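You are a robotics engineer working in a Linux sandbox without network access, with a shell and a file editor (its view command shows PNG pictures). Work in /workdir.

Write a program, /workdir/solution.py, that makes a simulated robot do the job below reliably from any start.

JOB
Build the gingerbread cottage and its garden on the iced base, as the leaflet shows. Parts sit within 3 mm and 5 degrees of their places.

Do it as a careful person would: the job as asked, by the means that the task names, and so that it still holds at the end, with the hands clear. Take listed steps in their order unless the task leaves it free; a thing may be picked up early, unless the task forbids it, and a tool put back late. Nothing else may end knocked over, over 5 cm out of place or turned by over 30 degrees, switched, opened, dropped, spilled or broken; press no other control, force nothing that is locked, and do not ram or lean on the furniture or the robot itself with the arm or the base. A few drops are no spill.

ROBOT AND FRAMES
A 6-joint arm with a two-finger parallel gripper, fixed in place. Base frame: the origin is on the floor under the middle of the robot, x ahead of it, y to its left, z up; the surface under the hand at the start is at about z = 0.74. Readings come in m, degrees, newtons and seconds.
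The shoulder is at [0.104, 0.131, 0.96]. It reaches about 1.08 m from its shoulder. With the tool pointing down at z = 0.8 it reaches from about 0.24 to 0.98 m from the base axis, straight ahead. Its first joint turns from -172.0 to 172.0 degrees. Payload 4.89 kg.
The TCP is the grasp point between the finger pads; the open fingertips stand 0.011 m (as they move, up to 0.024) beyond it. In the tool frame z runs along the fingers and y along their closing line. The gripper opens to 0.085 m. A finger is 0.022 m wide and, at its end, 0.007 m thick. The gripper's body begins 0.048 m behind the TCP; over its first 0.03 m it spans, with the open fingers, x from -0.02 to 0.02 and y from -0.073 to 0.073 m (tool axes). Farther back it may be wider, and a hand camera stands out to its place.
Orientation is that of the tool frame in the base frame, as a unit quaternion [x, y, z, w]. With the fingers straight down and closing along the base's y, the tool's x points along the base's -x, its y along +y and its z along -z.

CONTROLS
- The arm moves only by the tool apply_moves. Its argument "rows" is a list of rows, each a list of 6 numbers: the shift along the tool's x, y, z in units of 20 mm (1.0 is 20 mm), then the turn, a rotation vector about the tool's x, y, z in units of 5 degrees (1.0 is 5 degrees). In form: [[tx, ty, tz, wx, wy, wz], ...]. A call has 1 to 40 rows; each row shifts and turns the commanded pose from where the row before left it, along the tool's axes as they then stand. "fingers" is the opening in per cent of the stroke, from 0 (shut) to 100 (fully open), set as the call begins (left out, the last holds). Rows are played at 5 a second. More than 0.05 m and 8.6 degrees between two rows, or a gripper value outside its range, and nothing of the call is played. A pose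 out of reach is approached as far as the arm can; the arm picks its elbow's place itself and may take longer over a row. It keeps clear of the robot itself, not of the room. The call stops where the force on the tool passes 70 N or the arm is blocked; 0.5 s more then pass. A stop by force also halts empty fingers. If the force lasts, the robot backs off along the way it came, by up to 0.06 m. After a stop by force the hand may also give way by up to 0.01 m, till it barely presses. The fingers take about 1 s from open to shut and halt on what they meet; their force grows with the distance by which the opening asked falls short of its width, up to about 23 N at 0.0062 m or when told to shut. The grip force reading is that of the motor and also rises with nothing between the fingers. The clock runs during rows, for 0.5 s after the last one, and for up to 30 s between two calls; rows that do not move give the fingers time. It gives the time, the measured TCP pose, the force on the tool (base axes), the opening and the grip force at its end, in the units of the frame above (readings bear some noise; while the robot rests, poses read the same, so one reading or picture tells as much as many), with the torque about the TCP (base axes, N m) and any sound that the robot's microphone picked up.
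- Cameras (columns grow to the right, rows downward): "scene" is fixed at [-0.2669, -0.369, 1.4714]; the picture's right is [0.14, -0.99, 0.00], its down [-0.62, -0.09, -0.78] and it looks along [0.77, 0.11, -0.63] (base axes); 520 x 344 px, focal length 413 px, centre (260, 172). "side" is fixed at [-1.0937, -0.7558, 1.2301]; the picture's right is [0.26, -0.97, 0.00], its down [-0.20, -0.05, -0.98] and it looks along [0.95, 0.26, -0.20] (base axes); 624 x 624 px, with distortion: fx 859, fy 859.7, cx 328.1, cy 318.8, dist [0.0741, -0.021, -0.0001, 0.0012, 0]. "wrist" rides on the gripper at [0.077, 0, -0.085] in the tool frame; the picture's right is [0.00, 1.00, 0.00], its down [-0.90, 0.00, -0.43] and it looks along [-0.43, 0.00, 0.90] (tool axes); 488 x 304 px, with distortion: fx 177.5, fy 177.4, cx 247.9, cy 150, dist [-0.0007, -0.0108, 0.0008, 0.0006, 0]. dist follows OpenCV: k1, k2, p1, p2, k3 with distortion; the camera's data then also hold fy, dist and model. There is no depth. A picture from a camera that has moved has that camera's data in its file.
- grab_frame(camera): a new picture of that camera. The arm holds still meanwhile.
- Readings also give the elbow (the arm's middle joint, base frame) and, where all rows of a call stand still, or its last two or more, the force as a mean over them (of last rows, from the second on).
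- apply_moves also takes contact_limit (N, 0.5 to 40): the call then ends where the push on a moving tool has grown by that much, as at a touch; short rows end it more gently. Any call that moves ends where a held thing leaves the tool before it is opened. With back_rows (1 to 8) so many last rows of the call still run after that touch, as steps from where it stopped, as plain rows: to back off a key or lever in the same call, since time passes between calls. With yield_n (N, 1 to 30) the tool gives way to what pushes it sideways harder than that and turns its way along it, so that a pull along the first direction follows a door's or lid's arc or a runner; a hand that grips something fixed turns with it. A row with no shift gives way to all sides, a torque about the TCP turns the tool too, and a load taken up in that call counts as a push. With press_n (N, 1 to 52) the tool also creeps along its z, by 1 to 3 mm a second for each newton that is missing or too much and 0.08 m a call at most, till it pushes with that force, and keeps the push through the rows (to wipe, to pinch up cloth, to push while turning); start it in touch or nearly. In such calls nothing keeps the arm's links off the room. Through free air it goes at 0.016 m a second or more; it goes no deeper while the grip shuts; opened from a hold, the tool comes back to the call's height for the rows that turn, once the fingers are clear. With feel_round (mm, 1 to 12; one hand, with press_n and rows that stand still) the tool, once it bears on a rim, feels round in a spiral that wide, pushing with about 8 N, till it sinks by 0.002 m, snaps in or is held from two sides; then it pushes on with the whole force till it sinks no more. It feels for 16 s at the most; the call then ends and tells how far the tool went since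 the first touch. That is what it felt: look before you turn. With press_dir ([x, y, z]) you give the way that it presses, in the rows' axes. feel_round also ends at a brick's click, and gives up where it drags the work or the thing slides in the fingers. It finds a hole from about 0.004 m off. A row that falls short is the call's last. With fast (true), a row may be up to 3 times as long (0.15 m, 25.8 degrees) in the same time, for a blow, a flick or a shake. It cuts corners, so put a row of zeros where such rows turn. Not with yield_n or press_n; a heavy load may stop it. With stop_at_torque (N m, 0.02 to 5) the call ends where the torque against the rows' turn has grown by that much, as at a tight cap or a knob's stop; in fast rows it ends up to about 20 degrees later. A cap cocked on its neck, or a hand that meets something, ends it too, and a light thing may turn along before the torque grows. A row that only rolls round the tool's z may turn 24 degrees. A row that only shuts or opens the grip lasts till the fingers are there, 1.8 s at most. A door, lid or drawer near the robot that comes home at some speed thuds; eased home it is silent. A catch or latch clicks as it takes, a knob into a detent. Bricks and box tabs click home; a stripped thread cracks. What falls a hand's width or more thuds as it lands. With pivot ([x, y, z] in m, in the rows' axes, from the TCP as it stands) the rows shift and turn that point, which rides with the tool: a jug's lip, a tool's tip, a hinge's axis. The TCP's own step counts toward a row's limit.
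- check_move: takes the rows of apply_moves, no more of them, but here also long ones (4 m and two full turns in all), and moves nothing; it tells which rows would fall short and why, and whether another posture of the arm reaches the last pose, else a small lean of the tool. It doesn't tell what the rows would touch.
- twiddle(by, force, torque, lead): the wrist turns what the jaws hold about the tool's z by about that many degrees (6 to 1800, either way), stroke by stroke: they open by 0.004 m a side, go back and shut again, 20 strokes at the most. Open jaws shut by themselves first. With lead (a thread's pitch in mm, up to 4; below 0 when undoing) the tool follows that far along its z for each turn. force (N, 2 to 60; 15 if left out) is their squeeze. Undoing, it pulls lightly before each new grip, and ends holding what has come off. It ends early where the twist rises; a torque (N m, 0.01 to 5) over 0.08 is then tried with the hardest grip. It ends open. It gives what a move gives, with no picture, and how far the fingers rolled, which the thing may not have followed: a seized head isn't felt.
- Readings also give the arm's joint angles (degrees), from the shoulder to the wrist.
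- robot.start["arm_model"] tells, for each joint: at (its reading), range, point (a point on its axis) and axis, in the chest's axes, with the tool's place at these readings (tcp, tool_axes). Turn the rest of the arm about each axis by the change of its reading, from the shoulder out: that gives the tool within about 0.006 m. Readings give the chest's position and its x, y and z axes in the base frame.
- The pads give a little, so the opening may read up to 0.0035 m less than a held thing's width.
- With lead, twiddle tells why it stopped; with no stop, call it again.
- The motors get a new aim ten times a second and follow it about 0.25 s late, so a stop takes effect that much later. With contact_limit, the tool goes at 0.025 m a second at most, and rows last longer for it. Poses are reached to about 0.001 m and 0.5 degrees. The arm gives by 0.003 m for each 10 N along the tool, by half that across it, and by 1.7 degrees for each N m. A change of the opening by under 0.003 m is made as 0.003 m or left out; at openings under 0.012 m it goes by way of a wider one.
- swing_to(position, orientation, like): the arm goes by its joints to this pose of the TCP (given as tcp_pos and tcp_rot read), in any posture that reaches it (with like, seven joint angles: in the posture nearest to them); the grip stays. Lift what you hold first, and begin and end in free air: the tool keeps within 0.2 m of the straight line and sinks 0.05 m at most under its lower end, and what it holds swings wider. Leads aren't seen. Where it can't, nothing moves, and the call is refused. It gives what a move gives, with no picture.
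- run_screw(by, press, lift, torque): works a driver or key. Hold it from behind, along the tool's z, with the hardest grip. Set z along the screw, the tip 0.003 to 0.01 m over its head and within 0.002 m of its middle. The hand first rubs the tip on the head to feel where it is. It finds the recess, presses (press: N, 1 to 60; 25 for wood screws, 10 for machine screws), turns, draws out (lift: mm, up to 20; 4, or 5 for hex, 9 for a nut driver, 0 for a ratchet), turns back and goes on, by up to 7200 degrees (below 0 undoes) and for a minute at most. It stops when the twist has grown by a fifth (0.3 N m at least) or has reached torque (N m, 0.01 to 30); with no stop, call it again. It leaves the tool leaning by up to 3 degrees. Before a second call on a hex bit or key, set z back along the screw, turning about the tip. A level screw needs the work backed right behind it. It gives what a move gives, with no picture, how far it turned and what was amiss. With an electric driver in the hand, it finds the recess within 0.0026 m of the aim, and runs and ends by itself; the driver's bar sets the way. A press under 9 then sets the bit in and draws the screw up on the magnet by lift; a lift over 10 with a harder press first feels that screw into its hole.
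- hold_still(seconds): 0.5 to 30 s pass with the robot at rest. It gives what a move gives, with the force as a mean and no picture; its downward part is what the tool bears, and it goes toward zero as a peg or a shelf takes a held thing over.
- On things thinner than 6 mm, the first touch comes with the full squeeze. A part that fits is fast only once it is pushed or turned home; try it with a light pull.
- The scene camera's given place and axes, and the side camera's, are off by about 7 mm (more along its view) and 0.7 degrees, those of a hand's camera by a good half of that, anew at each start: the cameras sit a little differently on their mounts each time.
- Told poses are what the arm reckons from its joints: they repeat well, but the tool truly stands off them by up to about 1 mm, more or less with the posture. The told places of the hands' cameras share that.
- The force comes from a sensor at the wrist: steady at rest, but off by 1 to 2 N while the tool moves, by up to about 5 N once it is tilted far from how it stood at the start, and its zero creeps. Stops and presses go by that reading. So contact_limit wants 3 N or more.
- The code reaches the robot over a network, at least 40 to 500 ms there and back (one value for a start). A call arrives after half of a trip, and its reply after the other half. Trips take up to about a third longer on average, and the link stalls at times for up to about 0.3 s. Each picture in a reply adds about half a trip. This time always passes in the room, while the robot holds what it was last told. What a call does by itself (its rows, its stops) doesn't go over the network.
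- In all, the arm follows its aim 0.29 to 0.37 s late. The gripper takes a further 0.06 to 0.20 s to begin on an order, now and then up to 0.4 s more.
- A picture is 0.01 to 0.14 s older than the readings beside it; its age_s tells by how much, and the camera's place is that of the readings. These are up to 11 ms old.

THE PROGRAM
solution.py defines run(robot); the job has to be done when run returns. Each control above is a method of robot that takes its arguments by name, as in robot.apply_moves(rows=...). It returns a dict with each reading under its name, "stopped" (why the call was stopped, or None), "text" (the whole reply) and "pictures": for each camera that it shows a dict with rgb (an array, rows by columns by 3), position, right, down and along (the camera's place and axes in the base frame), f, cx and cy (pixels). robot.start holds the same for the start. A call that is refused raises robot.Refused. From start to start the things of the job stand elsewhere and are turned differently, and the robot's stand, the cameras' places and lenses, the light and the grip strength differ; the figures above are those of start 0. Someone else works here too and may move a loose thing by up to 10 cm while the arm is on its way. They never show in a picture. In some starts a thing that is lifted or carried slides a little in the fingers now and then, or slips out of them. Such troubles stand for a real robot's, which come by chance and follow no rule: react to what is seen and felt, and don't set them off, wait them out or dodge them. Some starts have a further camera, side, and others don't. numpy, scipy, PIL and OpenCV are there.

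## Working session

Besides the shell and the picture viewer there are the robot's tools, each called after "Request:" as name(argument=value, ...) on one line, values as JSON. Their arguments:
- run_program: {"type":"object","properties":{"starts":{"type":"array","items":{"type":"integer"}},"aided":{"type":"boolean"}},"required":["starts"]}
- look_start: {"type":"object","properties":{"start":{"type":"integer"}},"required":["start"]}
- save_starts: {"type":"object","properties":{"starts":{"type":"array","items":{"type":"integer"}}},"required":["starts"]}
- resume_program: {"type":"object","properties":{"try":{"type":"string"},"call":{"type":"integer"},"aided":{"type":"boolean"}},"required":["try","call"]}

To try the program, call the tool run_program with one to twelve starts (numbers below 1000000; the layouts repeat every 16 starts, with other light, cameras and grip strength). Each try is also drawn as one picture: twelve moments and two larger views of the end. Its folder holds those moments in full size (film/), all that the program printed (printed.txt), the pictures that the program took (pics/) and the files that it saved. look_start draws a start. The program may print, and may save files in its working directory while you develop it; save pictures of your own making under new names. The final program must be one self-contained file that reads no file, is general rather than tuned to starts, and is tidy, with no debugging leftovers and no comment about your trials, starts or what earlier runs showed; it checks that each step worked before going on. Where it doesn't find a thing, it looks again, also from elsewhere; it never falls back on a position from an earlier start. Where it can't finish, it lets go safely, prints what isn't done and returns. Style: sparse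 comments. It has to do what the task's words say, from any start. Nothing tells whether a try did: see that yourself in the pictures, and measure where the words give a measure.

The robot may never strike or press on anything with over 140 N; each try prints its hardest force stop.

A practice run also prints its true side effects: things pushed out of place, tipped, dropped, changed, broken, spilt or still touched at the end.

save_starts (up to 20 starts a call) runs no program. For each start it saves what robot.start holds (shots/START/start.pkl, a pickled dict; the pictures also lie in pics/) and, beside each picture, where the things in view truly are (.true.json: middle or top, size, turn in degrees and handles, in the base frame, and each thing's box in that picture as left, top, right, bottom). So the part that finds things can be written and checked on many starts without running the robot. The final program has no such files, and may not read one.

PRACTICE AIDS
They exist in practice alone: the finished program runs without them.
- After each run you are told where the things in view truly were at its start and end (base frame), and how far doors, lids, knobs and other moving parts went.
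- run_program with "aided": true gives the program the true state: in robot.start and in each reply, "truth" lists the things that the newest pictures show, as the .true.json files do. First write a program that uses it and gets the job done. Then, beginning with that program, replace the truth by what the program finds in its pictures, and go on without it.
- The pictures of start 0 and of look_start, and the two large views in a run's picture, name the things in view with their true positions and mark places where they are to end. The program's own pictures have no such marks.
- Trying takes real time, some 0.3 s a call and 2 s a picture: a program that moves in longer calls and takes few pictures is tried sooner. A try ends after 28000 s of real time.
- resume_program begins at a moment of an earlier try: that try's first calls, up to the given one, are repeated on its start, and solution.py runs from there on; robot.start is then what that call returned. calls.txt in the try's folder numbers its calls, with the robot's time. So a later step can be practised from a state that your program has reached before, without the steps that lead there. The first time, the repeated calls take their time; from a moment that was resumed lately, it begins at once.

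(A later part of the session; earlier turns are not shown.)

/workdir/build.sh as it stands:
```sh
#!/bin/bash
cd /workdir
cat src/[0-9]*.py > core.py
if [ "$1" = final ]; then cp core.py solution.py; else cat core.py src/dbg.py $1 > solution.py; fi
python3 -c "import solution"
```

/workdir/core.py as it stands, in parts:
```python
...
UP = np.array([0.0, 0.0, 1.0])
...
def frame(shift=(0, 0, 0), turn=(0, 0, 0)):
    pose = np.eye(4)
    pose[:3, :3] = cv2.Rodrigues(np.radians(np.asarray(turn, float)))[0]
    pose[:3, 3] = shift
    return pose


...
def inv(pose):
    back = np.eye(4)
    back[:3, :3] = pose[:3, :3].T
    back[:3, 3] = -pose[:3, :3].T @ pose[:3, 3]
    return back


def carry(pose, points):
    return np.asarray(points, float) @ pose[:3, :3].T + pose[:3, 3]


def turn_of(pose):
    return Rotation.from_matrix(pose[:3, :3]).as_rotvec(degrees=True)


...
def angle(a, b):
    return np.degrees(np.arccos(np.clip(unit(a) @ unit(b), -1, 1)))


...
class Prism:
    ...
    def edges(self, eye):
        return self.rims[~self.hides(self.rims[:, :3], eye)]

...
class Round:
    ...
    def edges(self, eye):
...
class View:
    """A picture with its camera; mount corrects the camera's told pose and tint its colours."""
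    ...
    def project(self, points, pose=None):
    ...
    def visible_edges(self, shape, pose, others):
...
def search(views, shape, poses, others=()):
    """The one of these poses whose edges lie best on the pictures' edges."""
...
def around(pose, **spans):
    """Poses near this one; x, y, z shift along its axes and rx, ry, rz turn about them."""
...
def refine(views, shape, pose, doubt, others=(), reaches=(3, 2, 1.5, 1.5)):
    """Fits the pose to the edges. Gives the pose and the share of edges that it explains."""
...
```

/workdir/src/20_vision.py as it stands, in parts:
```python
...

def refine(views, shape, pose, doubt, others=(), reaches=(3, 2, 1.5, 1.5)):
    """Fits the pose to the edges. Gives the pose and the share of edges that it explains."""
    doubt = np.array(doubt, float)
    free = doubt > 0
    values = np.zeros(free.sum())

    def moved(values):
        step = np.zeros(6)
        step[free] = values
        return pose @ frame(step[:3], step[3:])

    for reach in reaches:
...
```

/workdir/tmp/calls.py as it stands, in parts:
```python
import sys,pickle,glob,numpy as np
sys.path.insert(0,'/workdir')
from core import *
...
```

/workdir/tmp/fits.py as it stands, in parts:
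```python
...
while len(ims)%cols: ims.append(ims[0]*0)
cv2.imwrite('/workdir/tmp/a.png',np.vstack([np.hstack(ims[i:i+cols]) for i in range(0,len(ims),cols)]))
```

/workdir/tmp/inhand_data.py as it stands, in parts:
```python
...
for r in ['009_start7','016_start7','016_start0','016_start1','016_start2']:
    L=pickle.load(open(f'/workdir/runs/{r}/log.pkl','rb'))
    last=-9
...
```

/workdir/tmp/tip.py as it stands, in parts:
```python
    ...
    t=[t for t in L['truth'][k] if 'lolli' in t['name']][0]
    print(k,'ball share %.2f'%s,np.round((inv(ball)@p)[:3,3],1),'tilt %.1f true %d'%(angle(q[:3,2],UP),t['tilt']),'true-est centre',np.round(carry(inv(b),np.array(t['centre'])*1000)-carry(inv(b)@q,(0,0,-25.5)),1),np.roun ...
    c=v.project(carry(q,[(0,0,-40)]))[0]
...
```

```bash
cd /workdir && cat > tmp/inhand.py <<'EOF'
import sys,pickle,time; sys.path.insert(0,'/workdir')
from core import *
import core
cases={'031_start1':[72,73,97,98],'031_start3':[72,73,82,83],'031_start8':[30,31,62,79,80,89,90],'031_start9':[30,31,48,83,84,101,102]}
ims=[]
for r,ns in cases.items():
    L=pickle.load(open(f'/workdir/runs/{r}/log.pkl','rb')); b=L['fits'][-1][6]
    for n in ns:
        view=View(*L['views'][n]); name,held,sh=L['held'][n]; shape=getattr(core,sh)
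        t0=time.time()
        tips=view.tool@frame((0,0,20))
        pose=view.tool@held
        for spans in (dict(x=(6,3),z=(6,3),rx=(15,3),ry=(36,3),rz=(15,3)), dict(x=(4,1),z=(4,1),rx=(3,1.5),ry=(3,1.5),rz=(3,1.5))):
            pose=search([view],shape,around(tips,**spans)@inv(tips)@pose)
        pose,share=refine([view],shape,pose,(3,3,3,4,3,3),reaches=(4,3,2,1.5))
        ts=[t for t in L['truth'][n] if name.split()[-1] in t['name']]
        t=min(ts,key=lambda t:np.linalg.norm(np.array(t['centre'])*1000-view.tool[:3,3]))
        d=inv(tips)@pose@inv(held)@inv(view.tool)@tips
        print(r,n,name,'%.2f'%share,'moved',np.round(d[:3,3],1),np.round(turn_of(d),1),'err',np.round(carry(inv(b),np.array(t['centre'])*1000)-carry(inv(b)@pose,shape.middle),1),'tilt %.1f true'%angle(pose[:3,2],UP),t['tilt'],'%.1fs'%(time.time()-t0))
        im=view.rgb[:,:,::-1].astype('u1').copy()
        for q in view.project(carry(pose,view.visible_edges(shape,pose,())[:,:3])): cv2.circle(im,tuple(np.round(q*16).astype(int)),8,(0,255,0),-1,cv2.LINE_AA,4)
        cv2.putText(im,'%s %d %.2f'%(r[-6:],n,share),(5,18),0,0.55,(0,255,255),1,cv2.LINE_AA)
        if 'gable' in name: ims.append(im)
ims=ims[:12]
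cv2.imwrite('/workdir/tmp/a.png',np.vstack([np.hstack(ims[i:i+3]) for i in range(0,12,3)]))
EOF
python3 tmp/inhand.py
```

```text
031_start1 72 door gable 0.89 moved [-3.4  1.4  6. ] [  2.2 -17.   -1.2] err [-1.5 -0.5  6.5] tilt 94.8 true 92 6.1s
031_start1 73 door gable 0.79 moved [ 5.1 -0.7  3.7] [ 12.8 -12.   -2. ] err [-3.5 -4.2  2.1] tilt 12.9 true 13 5.7s
031_start1 97 door gable 0.76 moved [-5.2 -1.6  7.2] [-2.6 -0.5 -0.9] err [ 0.2 -3.5  7.8] tilt 74.6 true 72 5.7s
031_start1 98 door gable 0.75 moved [ 0.4 -0.3  1.9] [-1.9 -1.9  0.6] err [ 4.2 -7.4  3.3] tilt 2.3 true 3 5.3s
031_start3 72 door gable 0.71 moved [-4.8  0.4  8.9] [ 4.7  0.7 -0.7] err [-4.9 -1.2  8.2] tilt 91.9 true 88 5.5s
031_start3 73 door gable 0.67 moved [-5.6 -0.1 12.5] [ 4.8 -2.7 -2.4] err [11.7  0.4  0.9] tilt 5.8 true 7 5.6s
031_start3 82 door gable 0.69 moved [-4.8 -1.5  6.4] [-8.3  4.8  0.3] err [2.1 6.4 7.4] tilt 84.8 true 80 5.9s
031_start3 83 door gable 0.63 moved [-4.3  1.4  7.1] [-4.9  3.7  1.4] err [-8.3  0.6 -0.6] tilt 6.4 true 6 6.3s
031_start8 30 right wall 0.73 moved [-0.9  1.1 -1.2] [-1.9  1.5 -1.6] err [1.  0.7 2.7] tilt 90.9 true 90 3.9s
031_start8 31 right wall 0.74 moved [ 0.4  1.7 -2.1] [-1.3  0.6 -0.3] err [ 2.7 -0.3 -0.1] tilt 1.0 true 0 3.6s
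031_start8 62 door gable 0.82 moved [-1.   1.5  3.8] [ -0.1 -12.6  -1.3] err [ 0.3 -0.1  1.3] tilt 80.3 true 80 6.0s
031_start8 79 door gable 0.62 moved [-5.2 -0.1 10. ] [ 1.   1.8 -3.1] err [-1.6 -4.4  6.3] tilt 108.1 true 106 6.1s
031_start8 80 door gable 0.71 moved [-3.3 -0.5 11.1] [ 5.6  0.1 -4.5] err [-4.9 -6.5  3.4] tilt 7.1 true 7 6.5s
031_start8 89 door gable 0.75 moved [-4.3  2.5  8.8] [ 3.8  0.3 -0.8] err [-2.3  2.4  8. ] tilt 85.6 true 83 5.4s
031_start8 90 door gable 0.66 moved [-3.8  0.2  6.7] [ 6.7  1.  -1.9] err [-3.2 -6.7  3.2] tilt 7.2 true 6 6.0s
031_start9 30 right wall 0.75 moved [-3.6  0.5  0.8] [0.8 4.  0.4] err [ 2.2 -0.7  3.3] tilt 48.6 true 48 3.0s
031_start9 31 right wall 0.77 moved [-1.4 -1.2  1.6] [-1.   0.3 -0.8] err [ 2.7 -2.7  1.5] tilt 1.0 true 0 3.3s
031_start9 48 left wall 0.86 moved [-1.4 -0.3  1.6] [-1.1  2.4 -3. ] err [ 1.2 -1.1  1.7] tilt 74.0 true 73 3.4s
031_start9 83 left wall 0.79 moved [-1.2  0.9  1.1] [ 1.1  1.3 -0. ] err [ 2.6 -1.   2.5] tilt 75.4 true 74 3.5s
031_start9 84 left wall 0.69 moved [-0.7 -0.   1.4] [-0.4 -0.5 -0. ] err [ 3.5 -2.3  1.6] tilt 0.7 true 2 3.4s
031_start9 101 window gable 0.69 moved [0.5 0.6 0. ] [ 2.6 -5.   2.4] err [1.  1.2 2.2] tilt 102.2 true 107 3.0s
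031_start9 102 window gable 0.71 moved [ 2.  -1.1  2. ] [-3.  -1.8  0.6] err [0.8 1.6 5.4] tilt 90.7 true 90 3.3s
```

View /workdir/tmp/a.png

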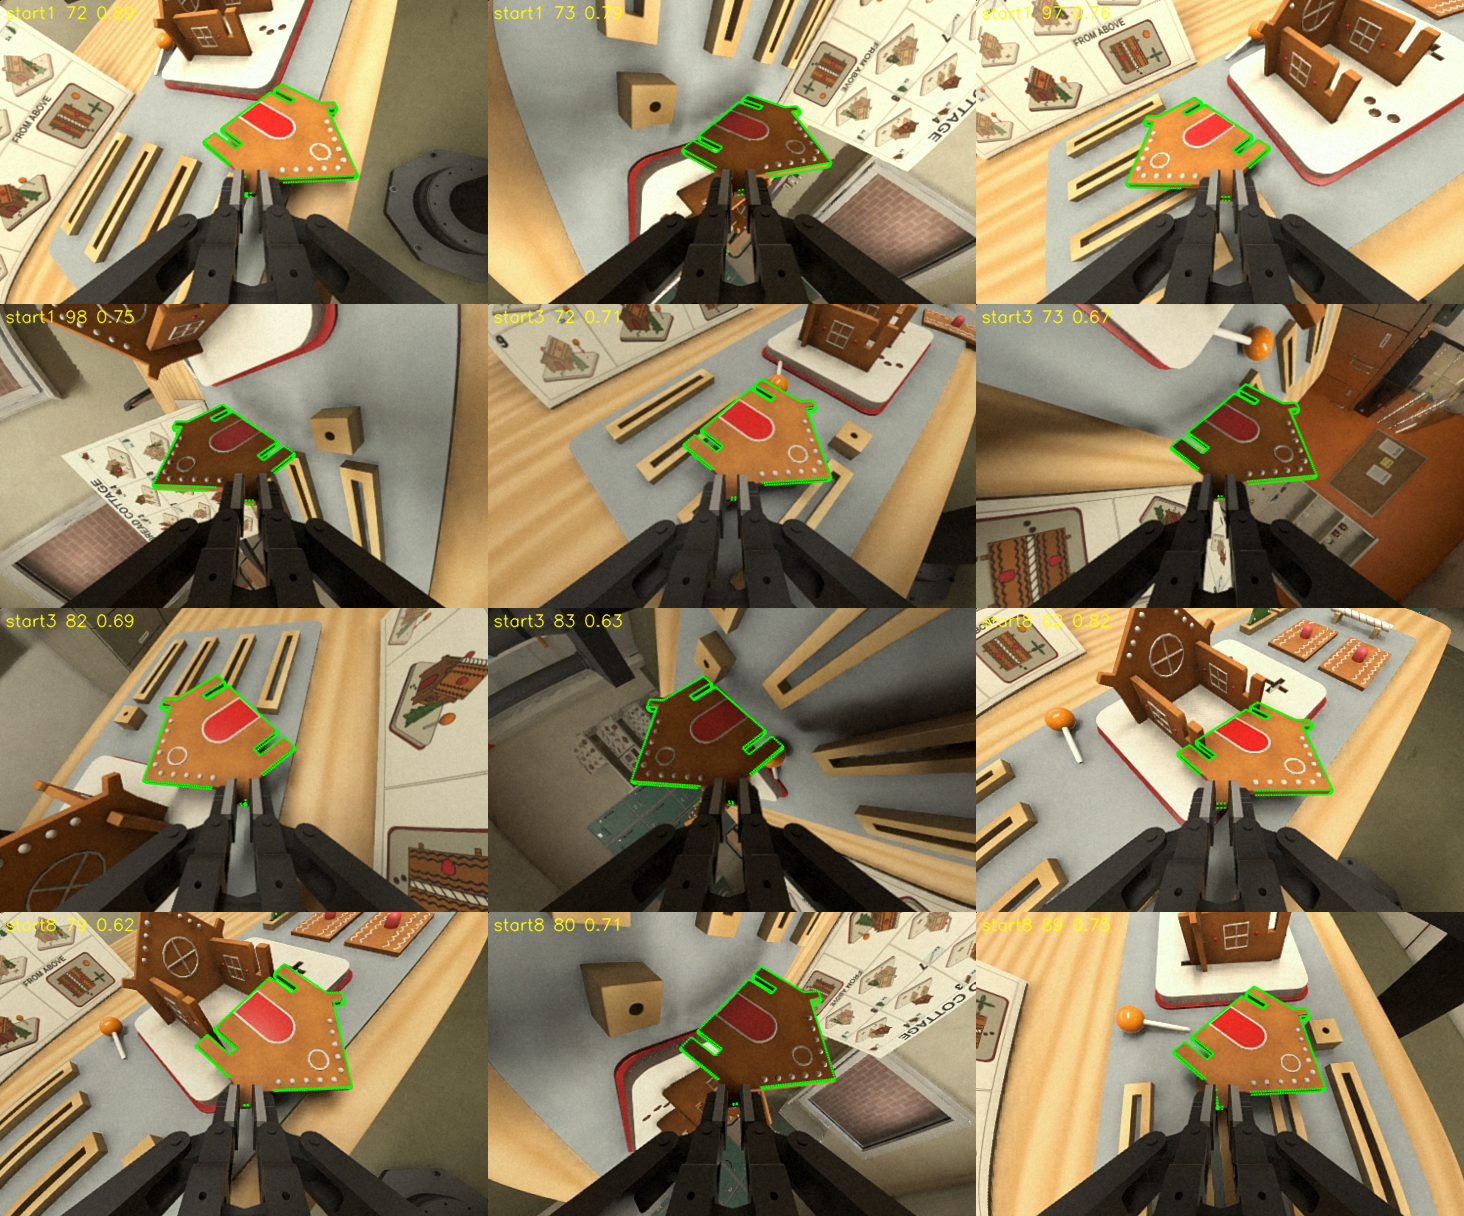

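```bash
cd /workdir && grep -hA1 '^FOUND.*gable' runs/031_start{1,3,8,9}/printed.txt | grep -v '^--' | cut -c1-100 | head -30
python3 - <<'EOF'
import re
s=open('/workdir/src/20_vision.py').read()
s=s.replace('''def refine(views, shape, pose, doubt, others=(), reaches=(3, 2, 1.5, 1.5)):
    """Fits the pose to the edges. Gives the pose and the share of edges that it explains."""
    doubt = np.array(doubt, float)
''','''def refine(views, shape, pose, doubt, others=(), reaches=(3, 2, 1.5, 1.5), pivot=None):
    """Fits the pose to the edges. Gives the pose and the share of edges that it explains."""
    doubt, pivot = np.array(doubt, float), pose if pivot is None else pivot
''').replace("return pose @ frame(step[:3], step[3:])","return pivot @ frame(step[:3], step[3:]) @ inv(pivot) @ pose")
open('/workdir/src/20_vision.py','w').write(s)
s=open('/workdir/tmp/inhand.py').read()
s=s.replace("tips=view.tool@frame((0,0,20))","tips=view.tool@frame((-6,0,20))")
s=s.replace("(dict(x=(6,3),z=(6,3),rx=(15,3),ry=(36,3),rz=(15,3)), dict(x=(4,1),z=(4,1),rx=(3,1.5),ry=(3,1.5),rz=(3,1.5)))","(dict(rx=(16,1),ry=(36,2),rz=(10,2)),)")
s=s.replace("(3,3,3,4,3,3),reaches=(4,3,2,1.5))","(D,D,D,4,4,4),reaches=(4,3,2,1.5),pivot=tips)").replace("ims=[]","ims=[];D=float(sys.argv[1])")
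open('/workdir/tmp/inhand.py','w').write(s)
EOF
./build.sh; python3 tmp/inhand.py 0.1
```

```text
FOUND window gable [-27.9  43.8  76.9] tilt 2 normal 88
TRUE  window gable [-29.3  44.9  77.6] tilt 2
FOUND door gable [-176.2 -150.4    8.5] tilt 105 normal 19
TRUE  door gable [-176.2 -150.2    8.6] tilt 105
FOUND door gable [-219.6  -11.6   21.1] tilt 74 normal 17
TRUE  door gable [-220.   -11.1   21.6] tilt 74
FOUND door gable [-177.3  -14.7   59.3] tilt 0 normal 90
TRUE  door gable [-177.5  -13.7   59.6] tilt 0
FOUND window gable [-217.7   93.4   58.9] tilt 1 normal 89
TRUE  window gable [-216.    92.    59.8] tilt 0
FOUND door gable [-268.7  -43.8   15.2] tilt 90 normal 0
TRUE  door gable [-267.2  -45.    15.8] tilt 90
FOUND door gable [-142.7   72.    22.7] tilt 79 normal 14
TRUE  door gable [-141.8   71.4   23.8] tilt 79
FOUND window gable [-29.6  81.6  77.1] tilt 1 normal 91
TRUE  window gable [-27.6  81.   77.5] tilt 0
FOUND door gable [-33.4 -95.9  21.5] tilt 90 normal 0
TRUE  door gable [-32.  -95.7  21.5] tilt 90
FOUND door gable [ -36. -127.   11.] tilt 108 normal 18
TRUE  door gable [ -35.1 -126.8   11.5] tilt 108
FOUND door gable [-218.   -13.4   14.7] tilt 84 normal 8
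TRUE  door gable [-216.5  -12.1   14.5] tilt 84
FOUND door gable [-232.5  -27.8   19.7] tilt 90 normal 4
TRUE  door gable [-230.8  -27.5   20.5] tilt 90
FOUND door gable [-130.5  -28.5   20.7] tilt 79 normal 13
TRUE  door gable [-129.   -28.4   21.5] tilt 78
FOUND window gable [-81.7 128.3  10.3] tilt 108 normal 18
TRUE  window gable [-79.6 128.7  11.9] tilt 107
FOUND window gable [496.2  65.6  -6.2] tilt 90 normal 0
TRUE  window gable [498.2  65.1  -6.1] tilt 90
031_start1 72 door gable 0.62 moved [ 0. -0.  0.] [  3.1 -17.7  -0.5] err [-0.1 -0.7  2.4] tilt 95.2 true 92 1.0s
031_start1 73 door gable 0.45 moved [ 0. -0.  0.] [14.2 -8.  -2. ] err [-4.9 -1.7  0.8] tilt 13.2 true 13 1.0s
031_start1 97 door gable 0.57 moved [ 0. -0.  0.] [ 1.5 -1.7  2.5] err [ 1.   0.2 -3.5] tilt 70.2 true 72 1.0s
031_start1 98 door gable 0.52 moved [ 0. -0.  0.] [-2.4 -1.5  1.2] err [ 4.  -5.6  3.4] tilt 3.0 true 3 0.9s
031_start3 72 door gable 0.48 moved [-0.  0.  0.] [ 6.9 -0.   3.6] err [-0.8  2.   3.1] tilt 94.9 true 88 1.0s
031_start3 73 door gable 0.42 moved [-0. -0. -0.] [ -3.1  -0.6 -11.1] err [-9.3  7.9 -5.6] tilt 9.1 true 7 1.0s
031_start3 82 door gable 0.57 moved [0. 0. 0.] [-10.5   4.9  -1.5] err [1.3 2.  2. ] tilt 86.9 true 80 0.9s
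031_start3 83 door gable 0.57 moved [ 0. -0.  0.] [-5.4  0.8  3.1] err [-2.1  2.  -2.7] tilt 6.6 true 6 0.8s
031_start8 30 right wall 0.54 moved [-0.  0. -0.] [-2.   0.7 -2.3] err [1.1 2.3 3.7] tilt 90.1 true 90 0.5s
031_start8 31 right wall 0.69 moved [-0.  0. -0.] [-1.4  0.2 -0.4] err [ 3.5 -2.8  0.9] tilt 0.7 true 0 0.4s
031_start8 62 door gable 0.58 moved [-0. -0.  0.] [ -0.2 -12.8  -1.9] err [ 2.5 -0.4 -1.1] tilt 79.7 true 80 0.8s
031_start8 79 door gable 0.43 moved [-0. -0.  0.] [5.8 0.4 0.2] err [ 1.5 -1.9  1.4] tilt 111.2 true 106 0.8s
031_start8 80 door gable 0.52 moved [-0. -0. -0.] [ 7.4 -1.6  0.4] err [-2.3 -0.4 -2.7] tilt 5.6 true 7 0.8s
031_start8 89 door gable 0.47 moved [-0. -0.  0.] [-1.1 -3.8  0.5] err [5.3 3.  0.5] tilt 81.1 true 83 0.8s
031_start8 90 door gable 0.57 moved [ 0. -0.  0.] [ 6.  -1.5 -3.7] err [ 0.2 -1.1  0.8] tilt 7.3 true 6 0.8s
031_start9 30 right wall 0.64 moved [-0.  0.  0.] [1.  3.2 2.2] err [1.9 0.6 1.9] tilt 47.8 true 48 0.5s
031_start9 31 right wall 0.71 moved [ 0. -0.  0.] [ 0.2 -0.7 -0.1] err [ 2.9 -1.8  1.3] tilt 0.2 true 0 0.5s
031_start9 48 left wall 0.80 moved [-0.  0.  0.] [-0.1  2.  -2.2] err [ 1.  -1.   0.6] tilt 73.6 true 73 0.5s
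031_start9 83 left wall 0.70 moved [-0. -0.  0.] [1.1 0.4 0.2] err [ 1.7 -0.7  1.3] tilt 74.5 true 74 0.5s
031_start9 84 left wall 0.71 moved [-0.  0.  0.] [ 0.2 -0.7  0.3] err [ 3.  -1.8  1.2] tilt 0.9 true 2 0.6s
031_start9 101 window gable 0.61 moved [-0.  0.  0.] [ 0.2 -4.2  1.9] err [1.2 0.4 3.8] tilt 104.5 true 107 0.6s
031_start9 102 window gable 0.32 moved [-0.  0. -0.] [ -4.  -15.    0.8] err [-3.8  3.3 18.2] tilt 82.2 true 90 0.6s
```

View /workdir/tmp/a.png

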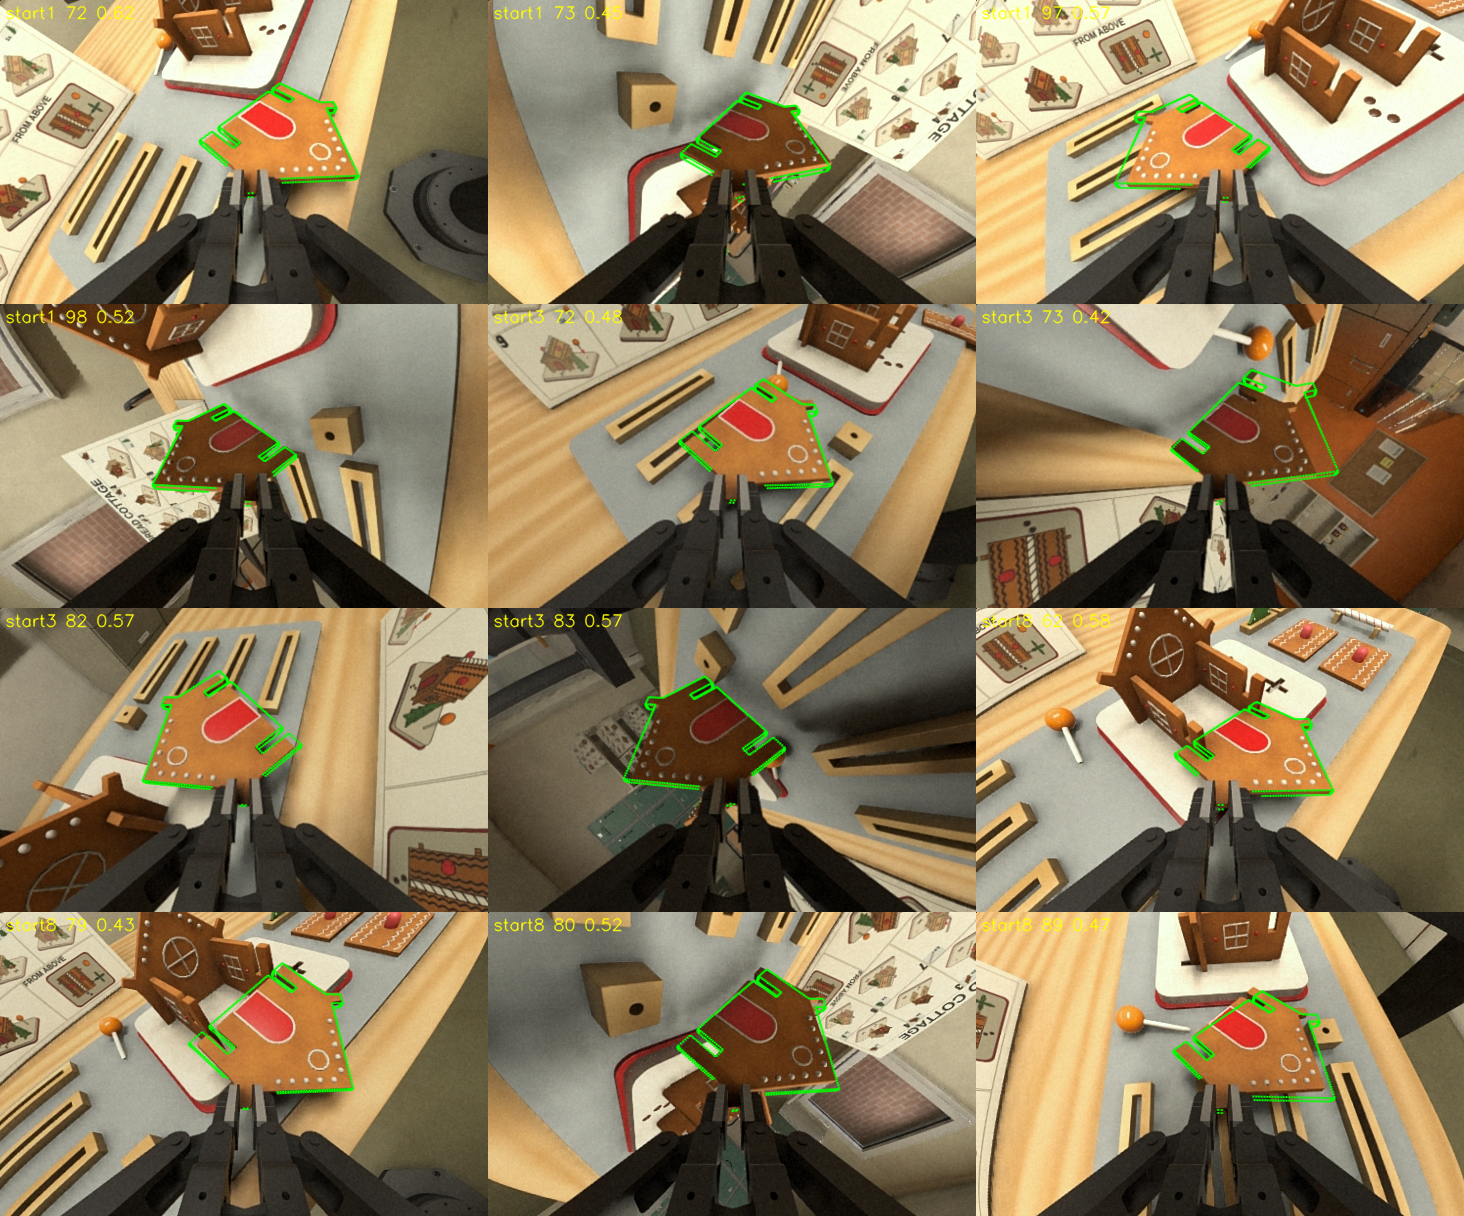

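```bash
cd /workdir && cat > tmp/inhand2.py <<'EOF'
import sys,pickle,time; sys.path.insert(0,'/workdir')
from core import *
import core
cases={'031_start3':[72,82],'031_start8':[79,89]}
ims=[];S=4
for r,ns in cases.items():
    L=pickle.load(open(f'/workdir/runs/{r}/log.pkl','rb')); b=L['fits'][-1][6]
    print('mount',np.round(L['views'][-1][1][:3,3],1),np.round(turn_of(L['views'][-1][1]),2), L['views'][-1][0]['f'])
    for n in ns:
        view=View(*L['views'][n]); name,held,sh=L['held'][n]; shape=getattr(core,sh)
        ts=[t for t in L['truth'][n] if name.split()[-1] in t['name']]
        t=min(ts,key=lambda t:np.linalg.norm(np.array(t['centre'])*1000-view.tool[:3,3]))
        print(t)
        pose=view.tool@held
        c=np.array(t['centre'])*1000-b[:3,:3]@(1.3,-0.3,0.6)
        pose=frame(c-carry(pose,shape.middle))@pose
        piv=pose@frame(shape.middle)
        pose=search([view],shape,around(piv,x=(1.5,1.5),z=(1.5,1.5),rx=(10,1),ry=(10,1),rz=(10,1))@inv(piv)@pose)
        pose,share=refine([view],shape,pose,(.2,.2,.2,4,4,4),reaches=(4,3,2,1.5),pivot=piv)
        tips=view.tool@frame((-6,0,20))
        d=inv(tips)@pose@inv(held)@inv(view.tool)@tips
        print(r,n,name,'%.2f'%share,'moved',np.round(d[:3,3],1),np.round(turn_of(d),1),'err',np.round(carry(inv(b),np.array(t['centre'])*1000)-carry(inv(b)@pose,shape.middle),1),'tilt %.1f true'%angle(pose[:3,2],UP),t['tilt'])
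        im=cv2.resize(view.rgb[:,:,::-1].astype('u1'),None,fx=S,fy=S,interpolation=cv2.INTER_CUBIC)
        for q in (view.project(carry(pose,view.visible_edges(shape,pose,())[:,:3]))+0.5)*S-0.5: cv2.circle(im,tuple(np.round(q*16).astype(int)),18,(0,255,0),-1,cv2.LINE_AA,4)
        ims.append(im[55*S:215*S,130*S:370*S])
cv2.imwrite('/workdir/tmp/a.png',np.vstack([np.hstack(ims[i:i+2]) for i in range(0,4,2)]))
EOF
python3 tmp/inhand2.py
```

```text
mount [ 2.7 -0.7  1.2] [-0.32  0.3   0.18] 177.5
{'name': 'door gable', 'centre': [0.728, -0.061, 0.792], 'size': [0.141, 0.007, 0.118], 'yaw': -132.0, 'tilt': 88, 'foot_top_z': [0.784, 0.8]}
031_start3 72 door gable 0.40 moved [ 3.7 -6.6  3.3] [ 0.4 -4.3 -0.6] err [-0.3 -1.7  0.7] tilt 86.7 true 88
{'name': 'door gable', 'centre': [0.724, -0.229, 0.801], 'size': [0.141, 0.007, 0.118], 'yaw': 102.0, 'tilt': 80, 'foot_top_z': [0.777, 0.825]}
031_start3 82 door gable 0.54 moved [ 2.2  3.  -1.2] [-8.9  3.6 -1.4] err [ 1.4 -0.2  0.5] tilt 85.4 true 80
mount [ 0.6 -2.1  2.8] [-0.34  0.32 -0.4 ] 177.5
{'name': 'door gable', 'centre': [0.428, -0.308, 0.791], 'size': [0.141, 0.007, 0.118], 'yaw': -134.0, 'tilt': 106, 'foot_top_z': [0.771, 0.812]}
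031_start8 79 door gable 0.51 moved [ 3.  -0.4 -1.6] [ 6.5 -0.5  1.9] err [ 1.2 -1.7  0.1] tilt 111.9 true 106
{'name': 'door gable', 'centre': [0.634, -0.259, 0.792], 'size': [0.141, 0.007, 0.118], 'yaw': -4.0, 'tilt': 83, 'foot_top_z': [0.772, 0.811]}
031_start8 89 door gable 0.50 moved [ 1.8 -2.7  4.3] [-3.1 -5.4 -2.8] err [0.4 0.9 0.7] tilt 77.3 true 83
```

View /workdir/tmp/a.png

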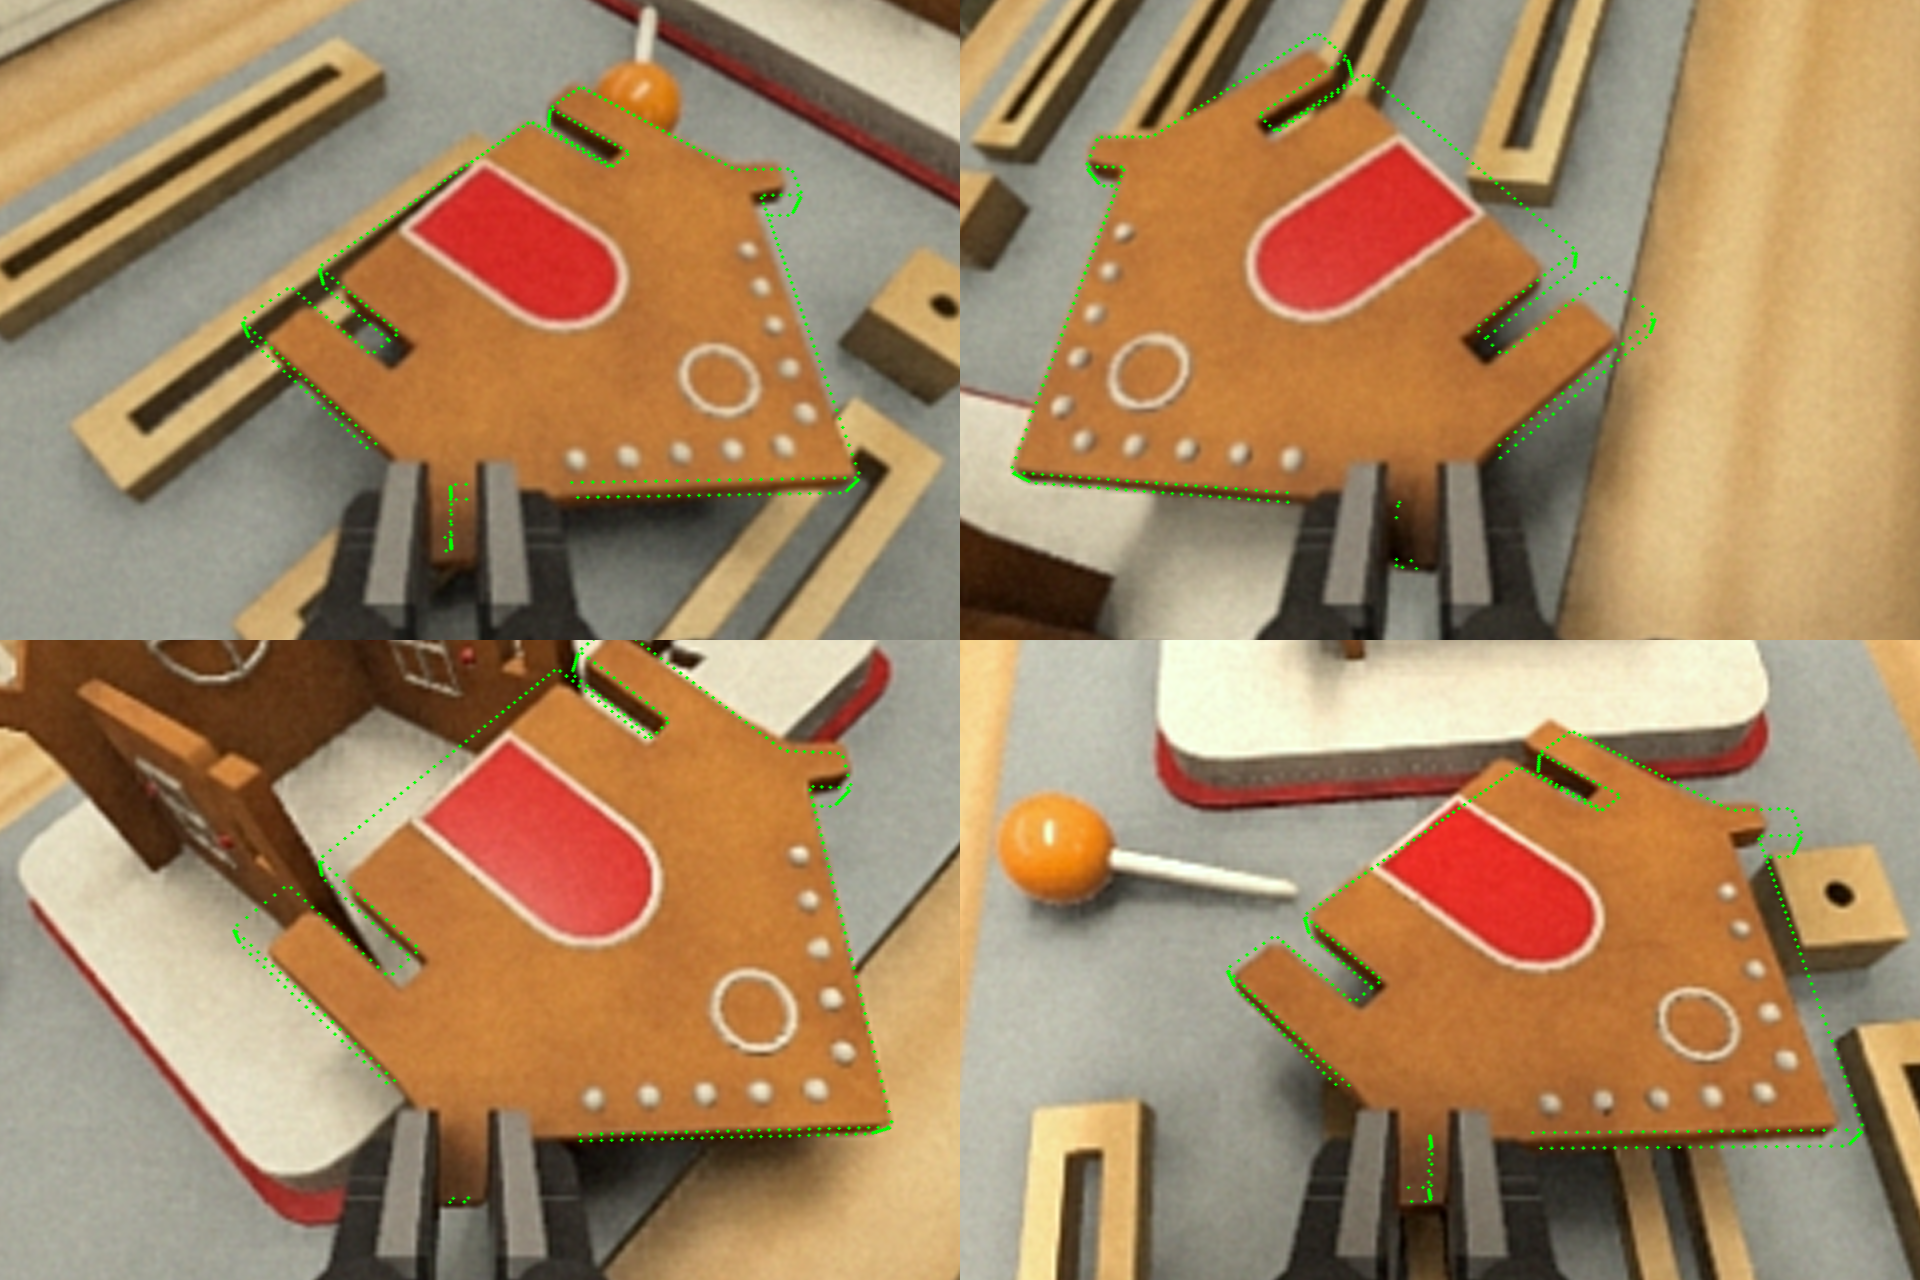

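```bash
cd /workdir && S=3 python3 tmp/fits.py 031:3 67 68 && grep -n 'fit#6[678]\|grasped' runs/031_start3/printed.txt | sed -n 1,12p | cut -c1-160; python3 - <<'EOF'
import pickle,numpy as np,sys
sys.path.insert(0,'/workdir')
from core import *
L=pickle.load(open('/workdir/runs/031_start3/log.pkl','rb'))
for n in (70,71,72):
    p,m,t,o,_=L['views'][n]
    v=View(*L['views'][n])
    print(n,{k:p[k] for k in p if k!='rgb'}, np.round((inv(t)@v.told)[:3,3],1), o)
EOF
```

```text
28:  grasped w 6.8 g 11.2 held [0.0, -0.0, 66.2] [-179.9, -0.2, 0.2]
47:  grasped w 6.8 g 12.2 held [-0.2, 0.2, 65.8] [-179.9, 0.0, -0.2]
64:  grasped w 6.8 g 37.2 held [-0.0, 0.2, 66.3] [-179.9, 0.2, -0.2]
83:  grasped w 6.8 g 37.8 held [-0.5, -0.7, 65.6] [0.2, -180.0, -0.4]
100:  grasped w 6.0 g 36.2 held [-0.2, 0.3, 102.7] [179.9, -0.2, 0.1]
119:  grasped w 6.4 g 11.5 held [-0.4, -0.1, 102.5] [-179.9, -0.2, -0.1]
135:  grasped w 6.0 g 36.4 held [0.4, 0.1, 102.7] [-179.9, -0.1, -0.0]
159:  fit#66 GABLE v[68, 69, 70] 0.26 by [-0.2, -4.2, -1.4] [-3.5, 0.5, -0.6] at [-268.9, -103.9, 9.4] [0.1, -122.2, -131.8]
164:  fit#67 GABLE v[68, 69, 70, 71] 0.79 by [0.1, 0.1, -0.0] [-0.0, -0.0, 0.1] at [-268.5, 15.2, 15.3] [89.9, -0.1, -0.1]
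166:  grasped w 8.8 g 22.4 held [41.1, 0.8, 97.3] [-99.6, -76.5, -8.7]
168:  fit#68 GABLE v[72] 0.35 by [-0.2, -1.2, -0.4] [-1.0, -0.1, 0.1] at [-270.8, 13.5, 39.8] [84.5, 3.2, -3.5]
191:  grasped w 9.2 g 24.2 held [42.9, -1.5, 96.3] [93.9, 121.9, -78.8]
70 {'position': array([ 0.6072, -0.1117,  0.9598]), 'right': array([-4.272e-01,  9.041e-01, -8.000e-04]), 'down': array([0.8383, 0.3964, 0.3743]), 'along': array([ 0.3388,  0.1592, -0.9273]), 'f': 177.5, 'cx': 247.9, 'cy': 150.0, 'fy': 177.4, 'dist': array([-0.0007, -0.0108,  0.0008,  0.0006,  0.    ]), 'model': 'radial', 'age_s': 0.042} [ 75.6   0.1 -84.1] 78.8
71 {'position': array([0.7652, 0.0291, 0.9296]), 'right': array([-1.0e+00,  3.0e-04,  2.2e-03]), 'down': array([-0.0009,  0.872 , -0.4894]), 'along': array([-0.0022, -0.4894, -0.872 ]), 'f': 177.5, 'cx': 247.9, 'cy': 150.0, 'fy': 177.4, 'dist': array([-0.0007, -0.0108,  0.0008,  0.0006,  0.    ]), 'model': 'radial', 'age_s': 0.05} [ 76.2  -0.9 -84.8] 23.599999999999998
72 {'position': array([0.7654, 0.0291, 0.9278]), 'right': array([-1.0e+00,  1.2e-03, -4.0e-04]), 'down': array([ 0.0013,  0.8718, -0.4898]), 'along': array([-3.000e-04, -4.898e-01, -8.718e-01]), 'f': 177.5, 'cx': 247.9, 'cy': 150.0, 'fy': 177.4, 'dist': array([-0.0007, -0.0108,  0.0008,  0.0006,  0.    ]), 'model': 'radial', 'age_s': 0.032} [ 76.3  -0.9 -85. ] 8.8
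```

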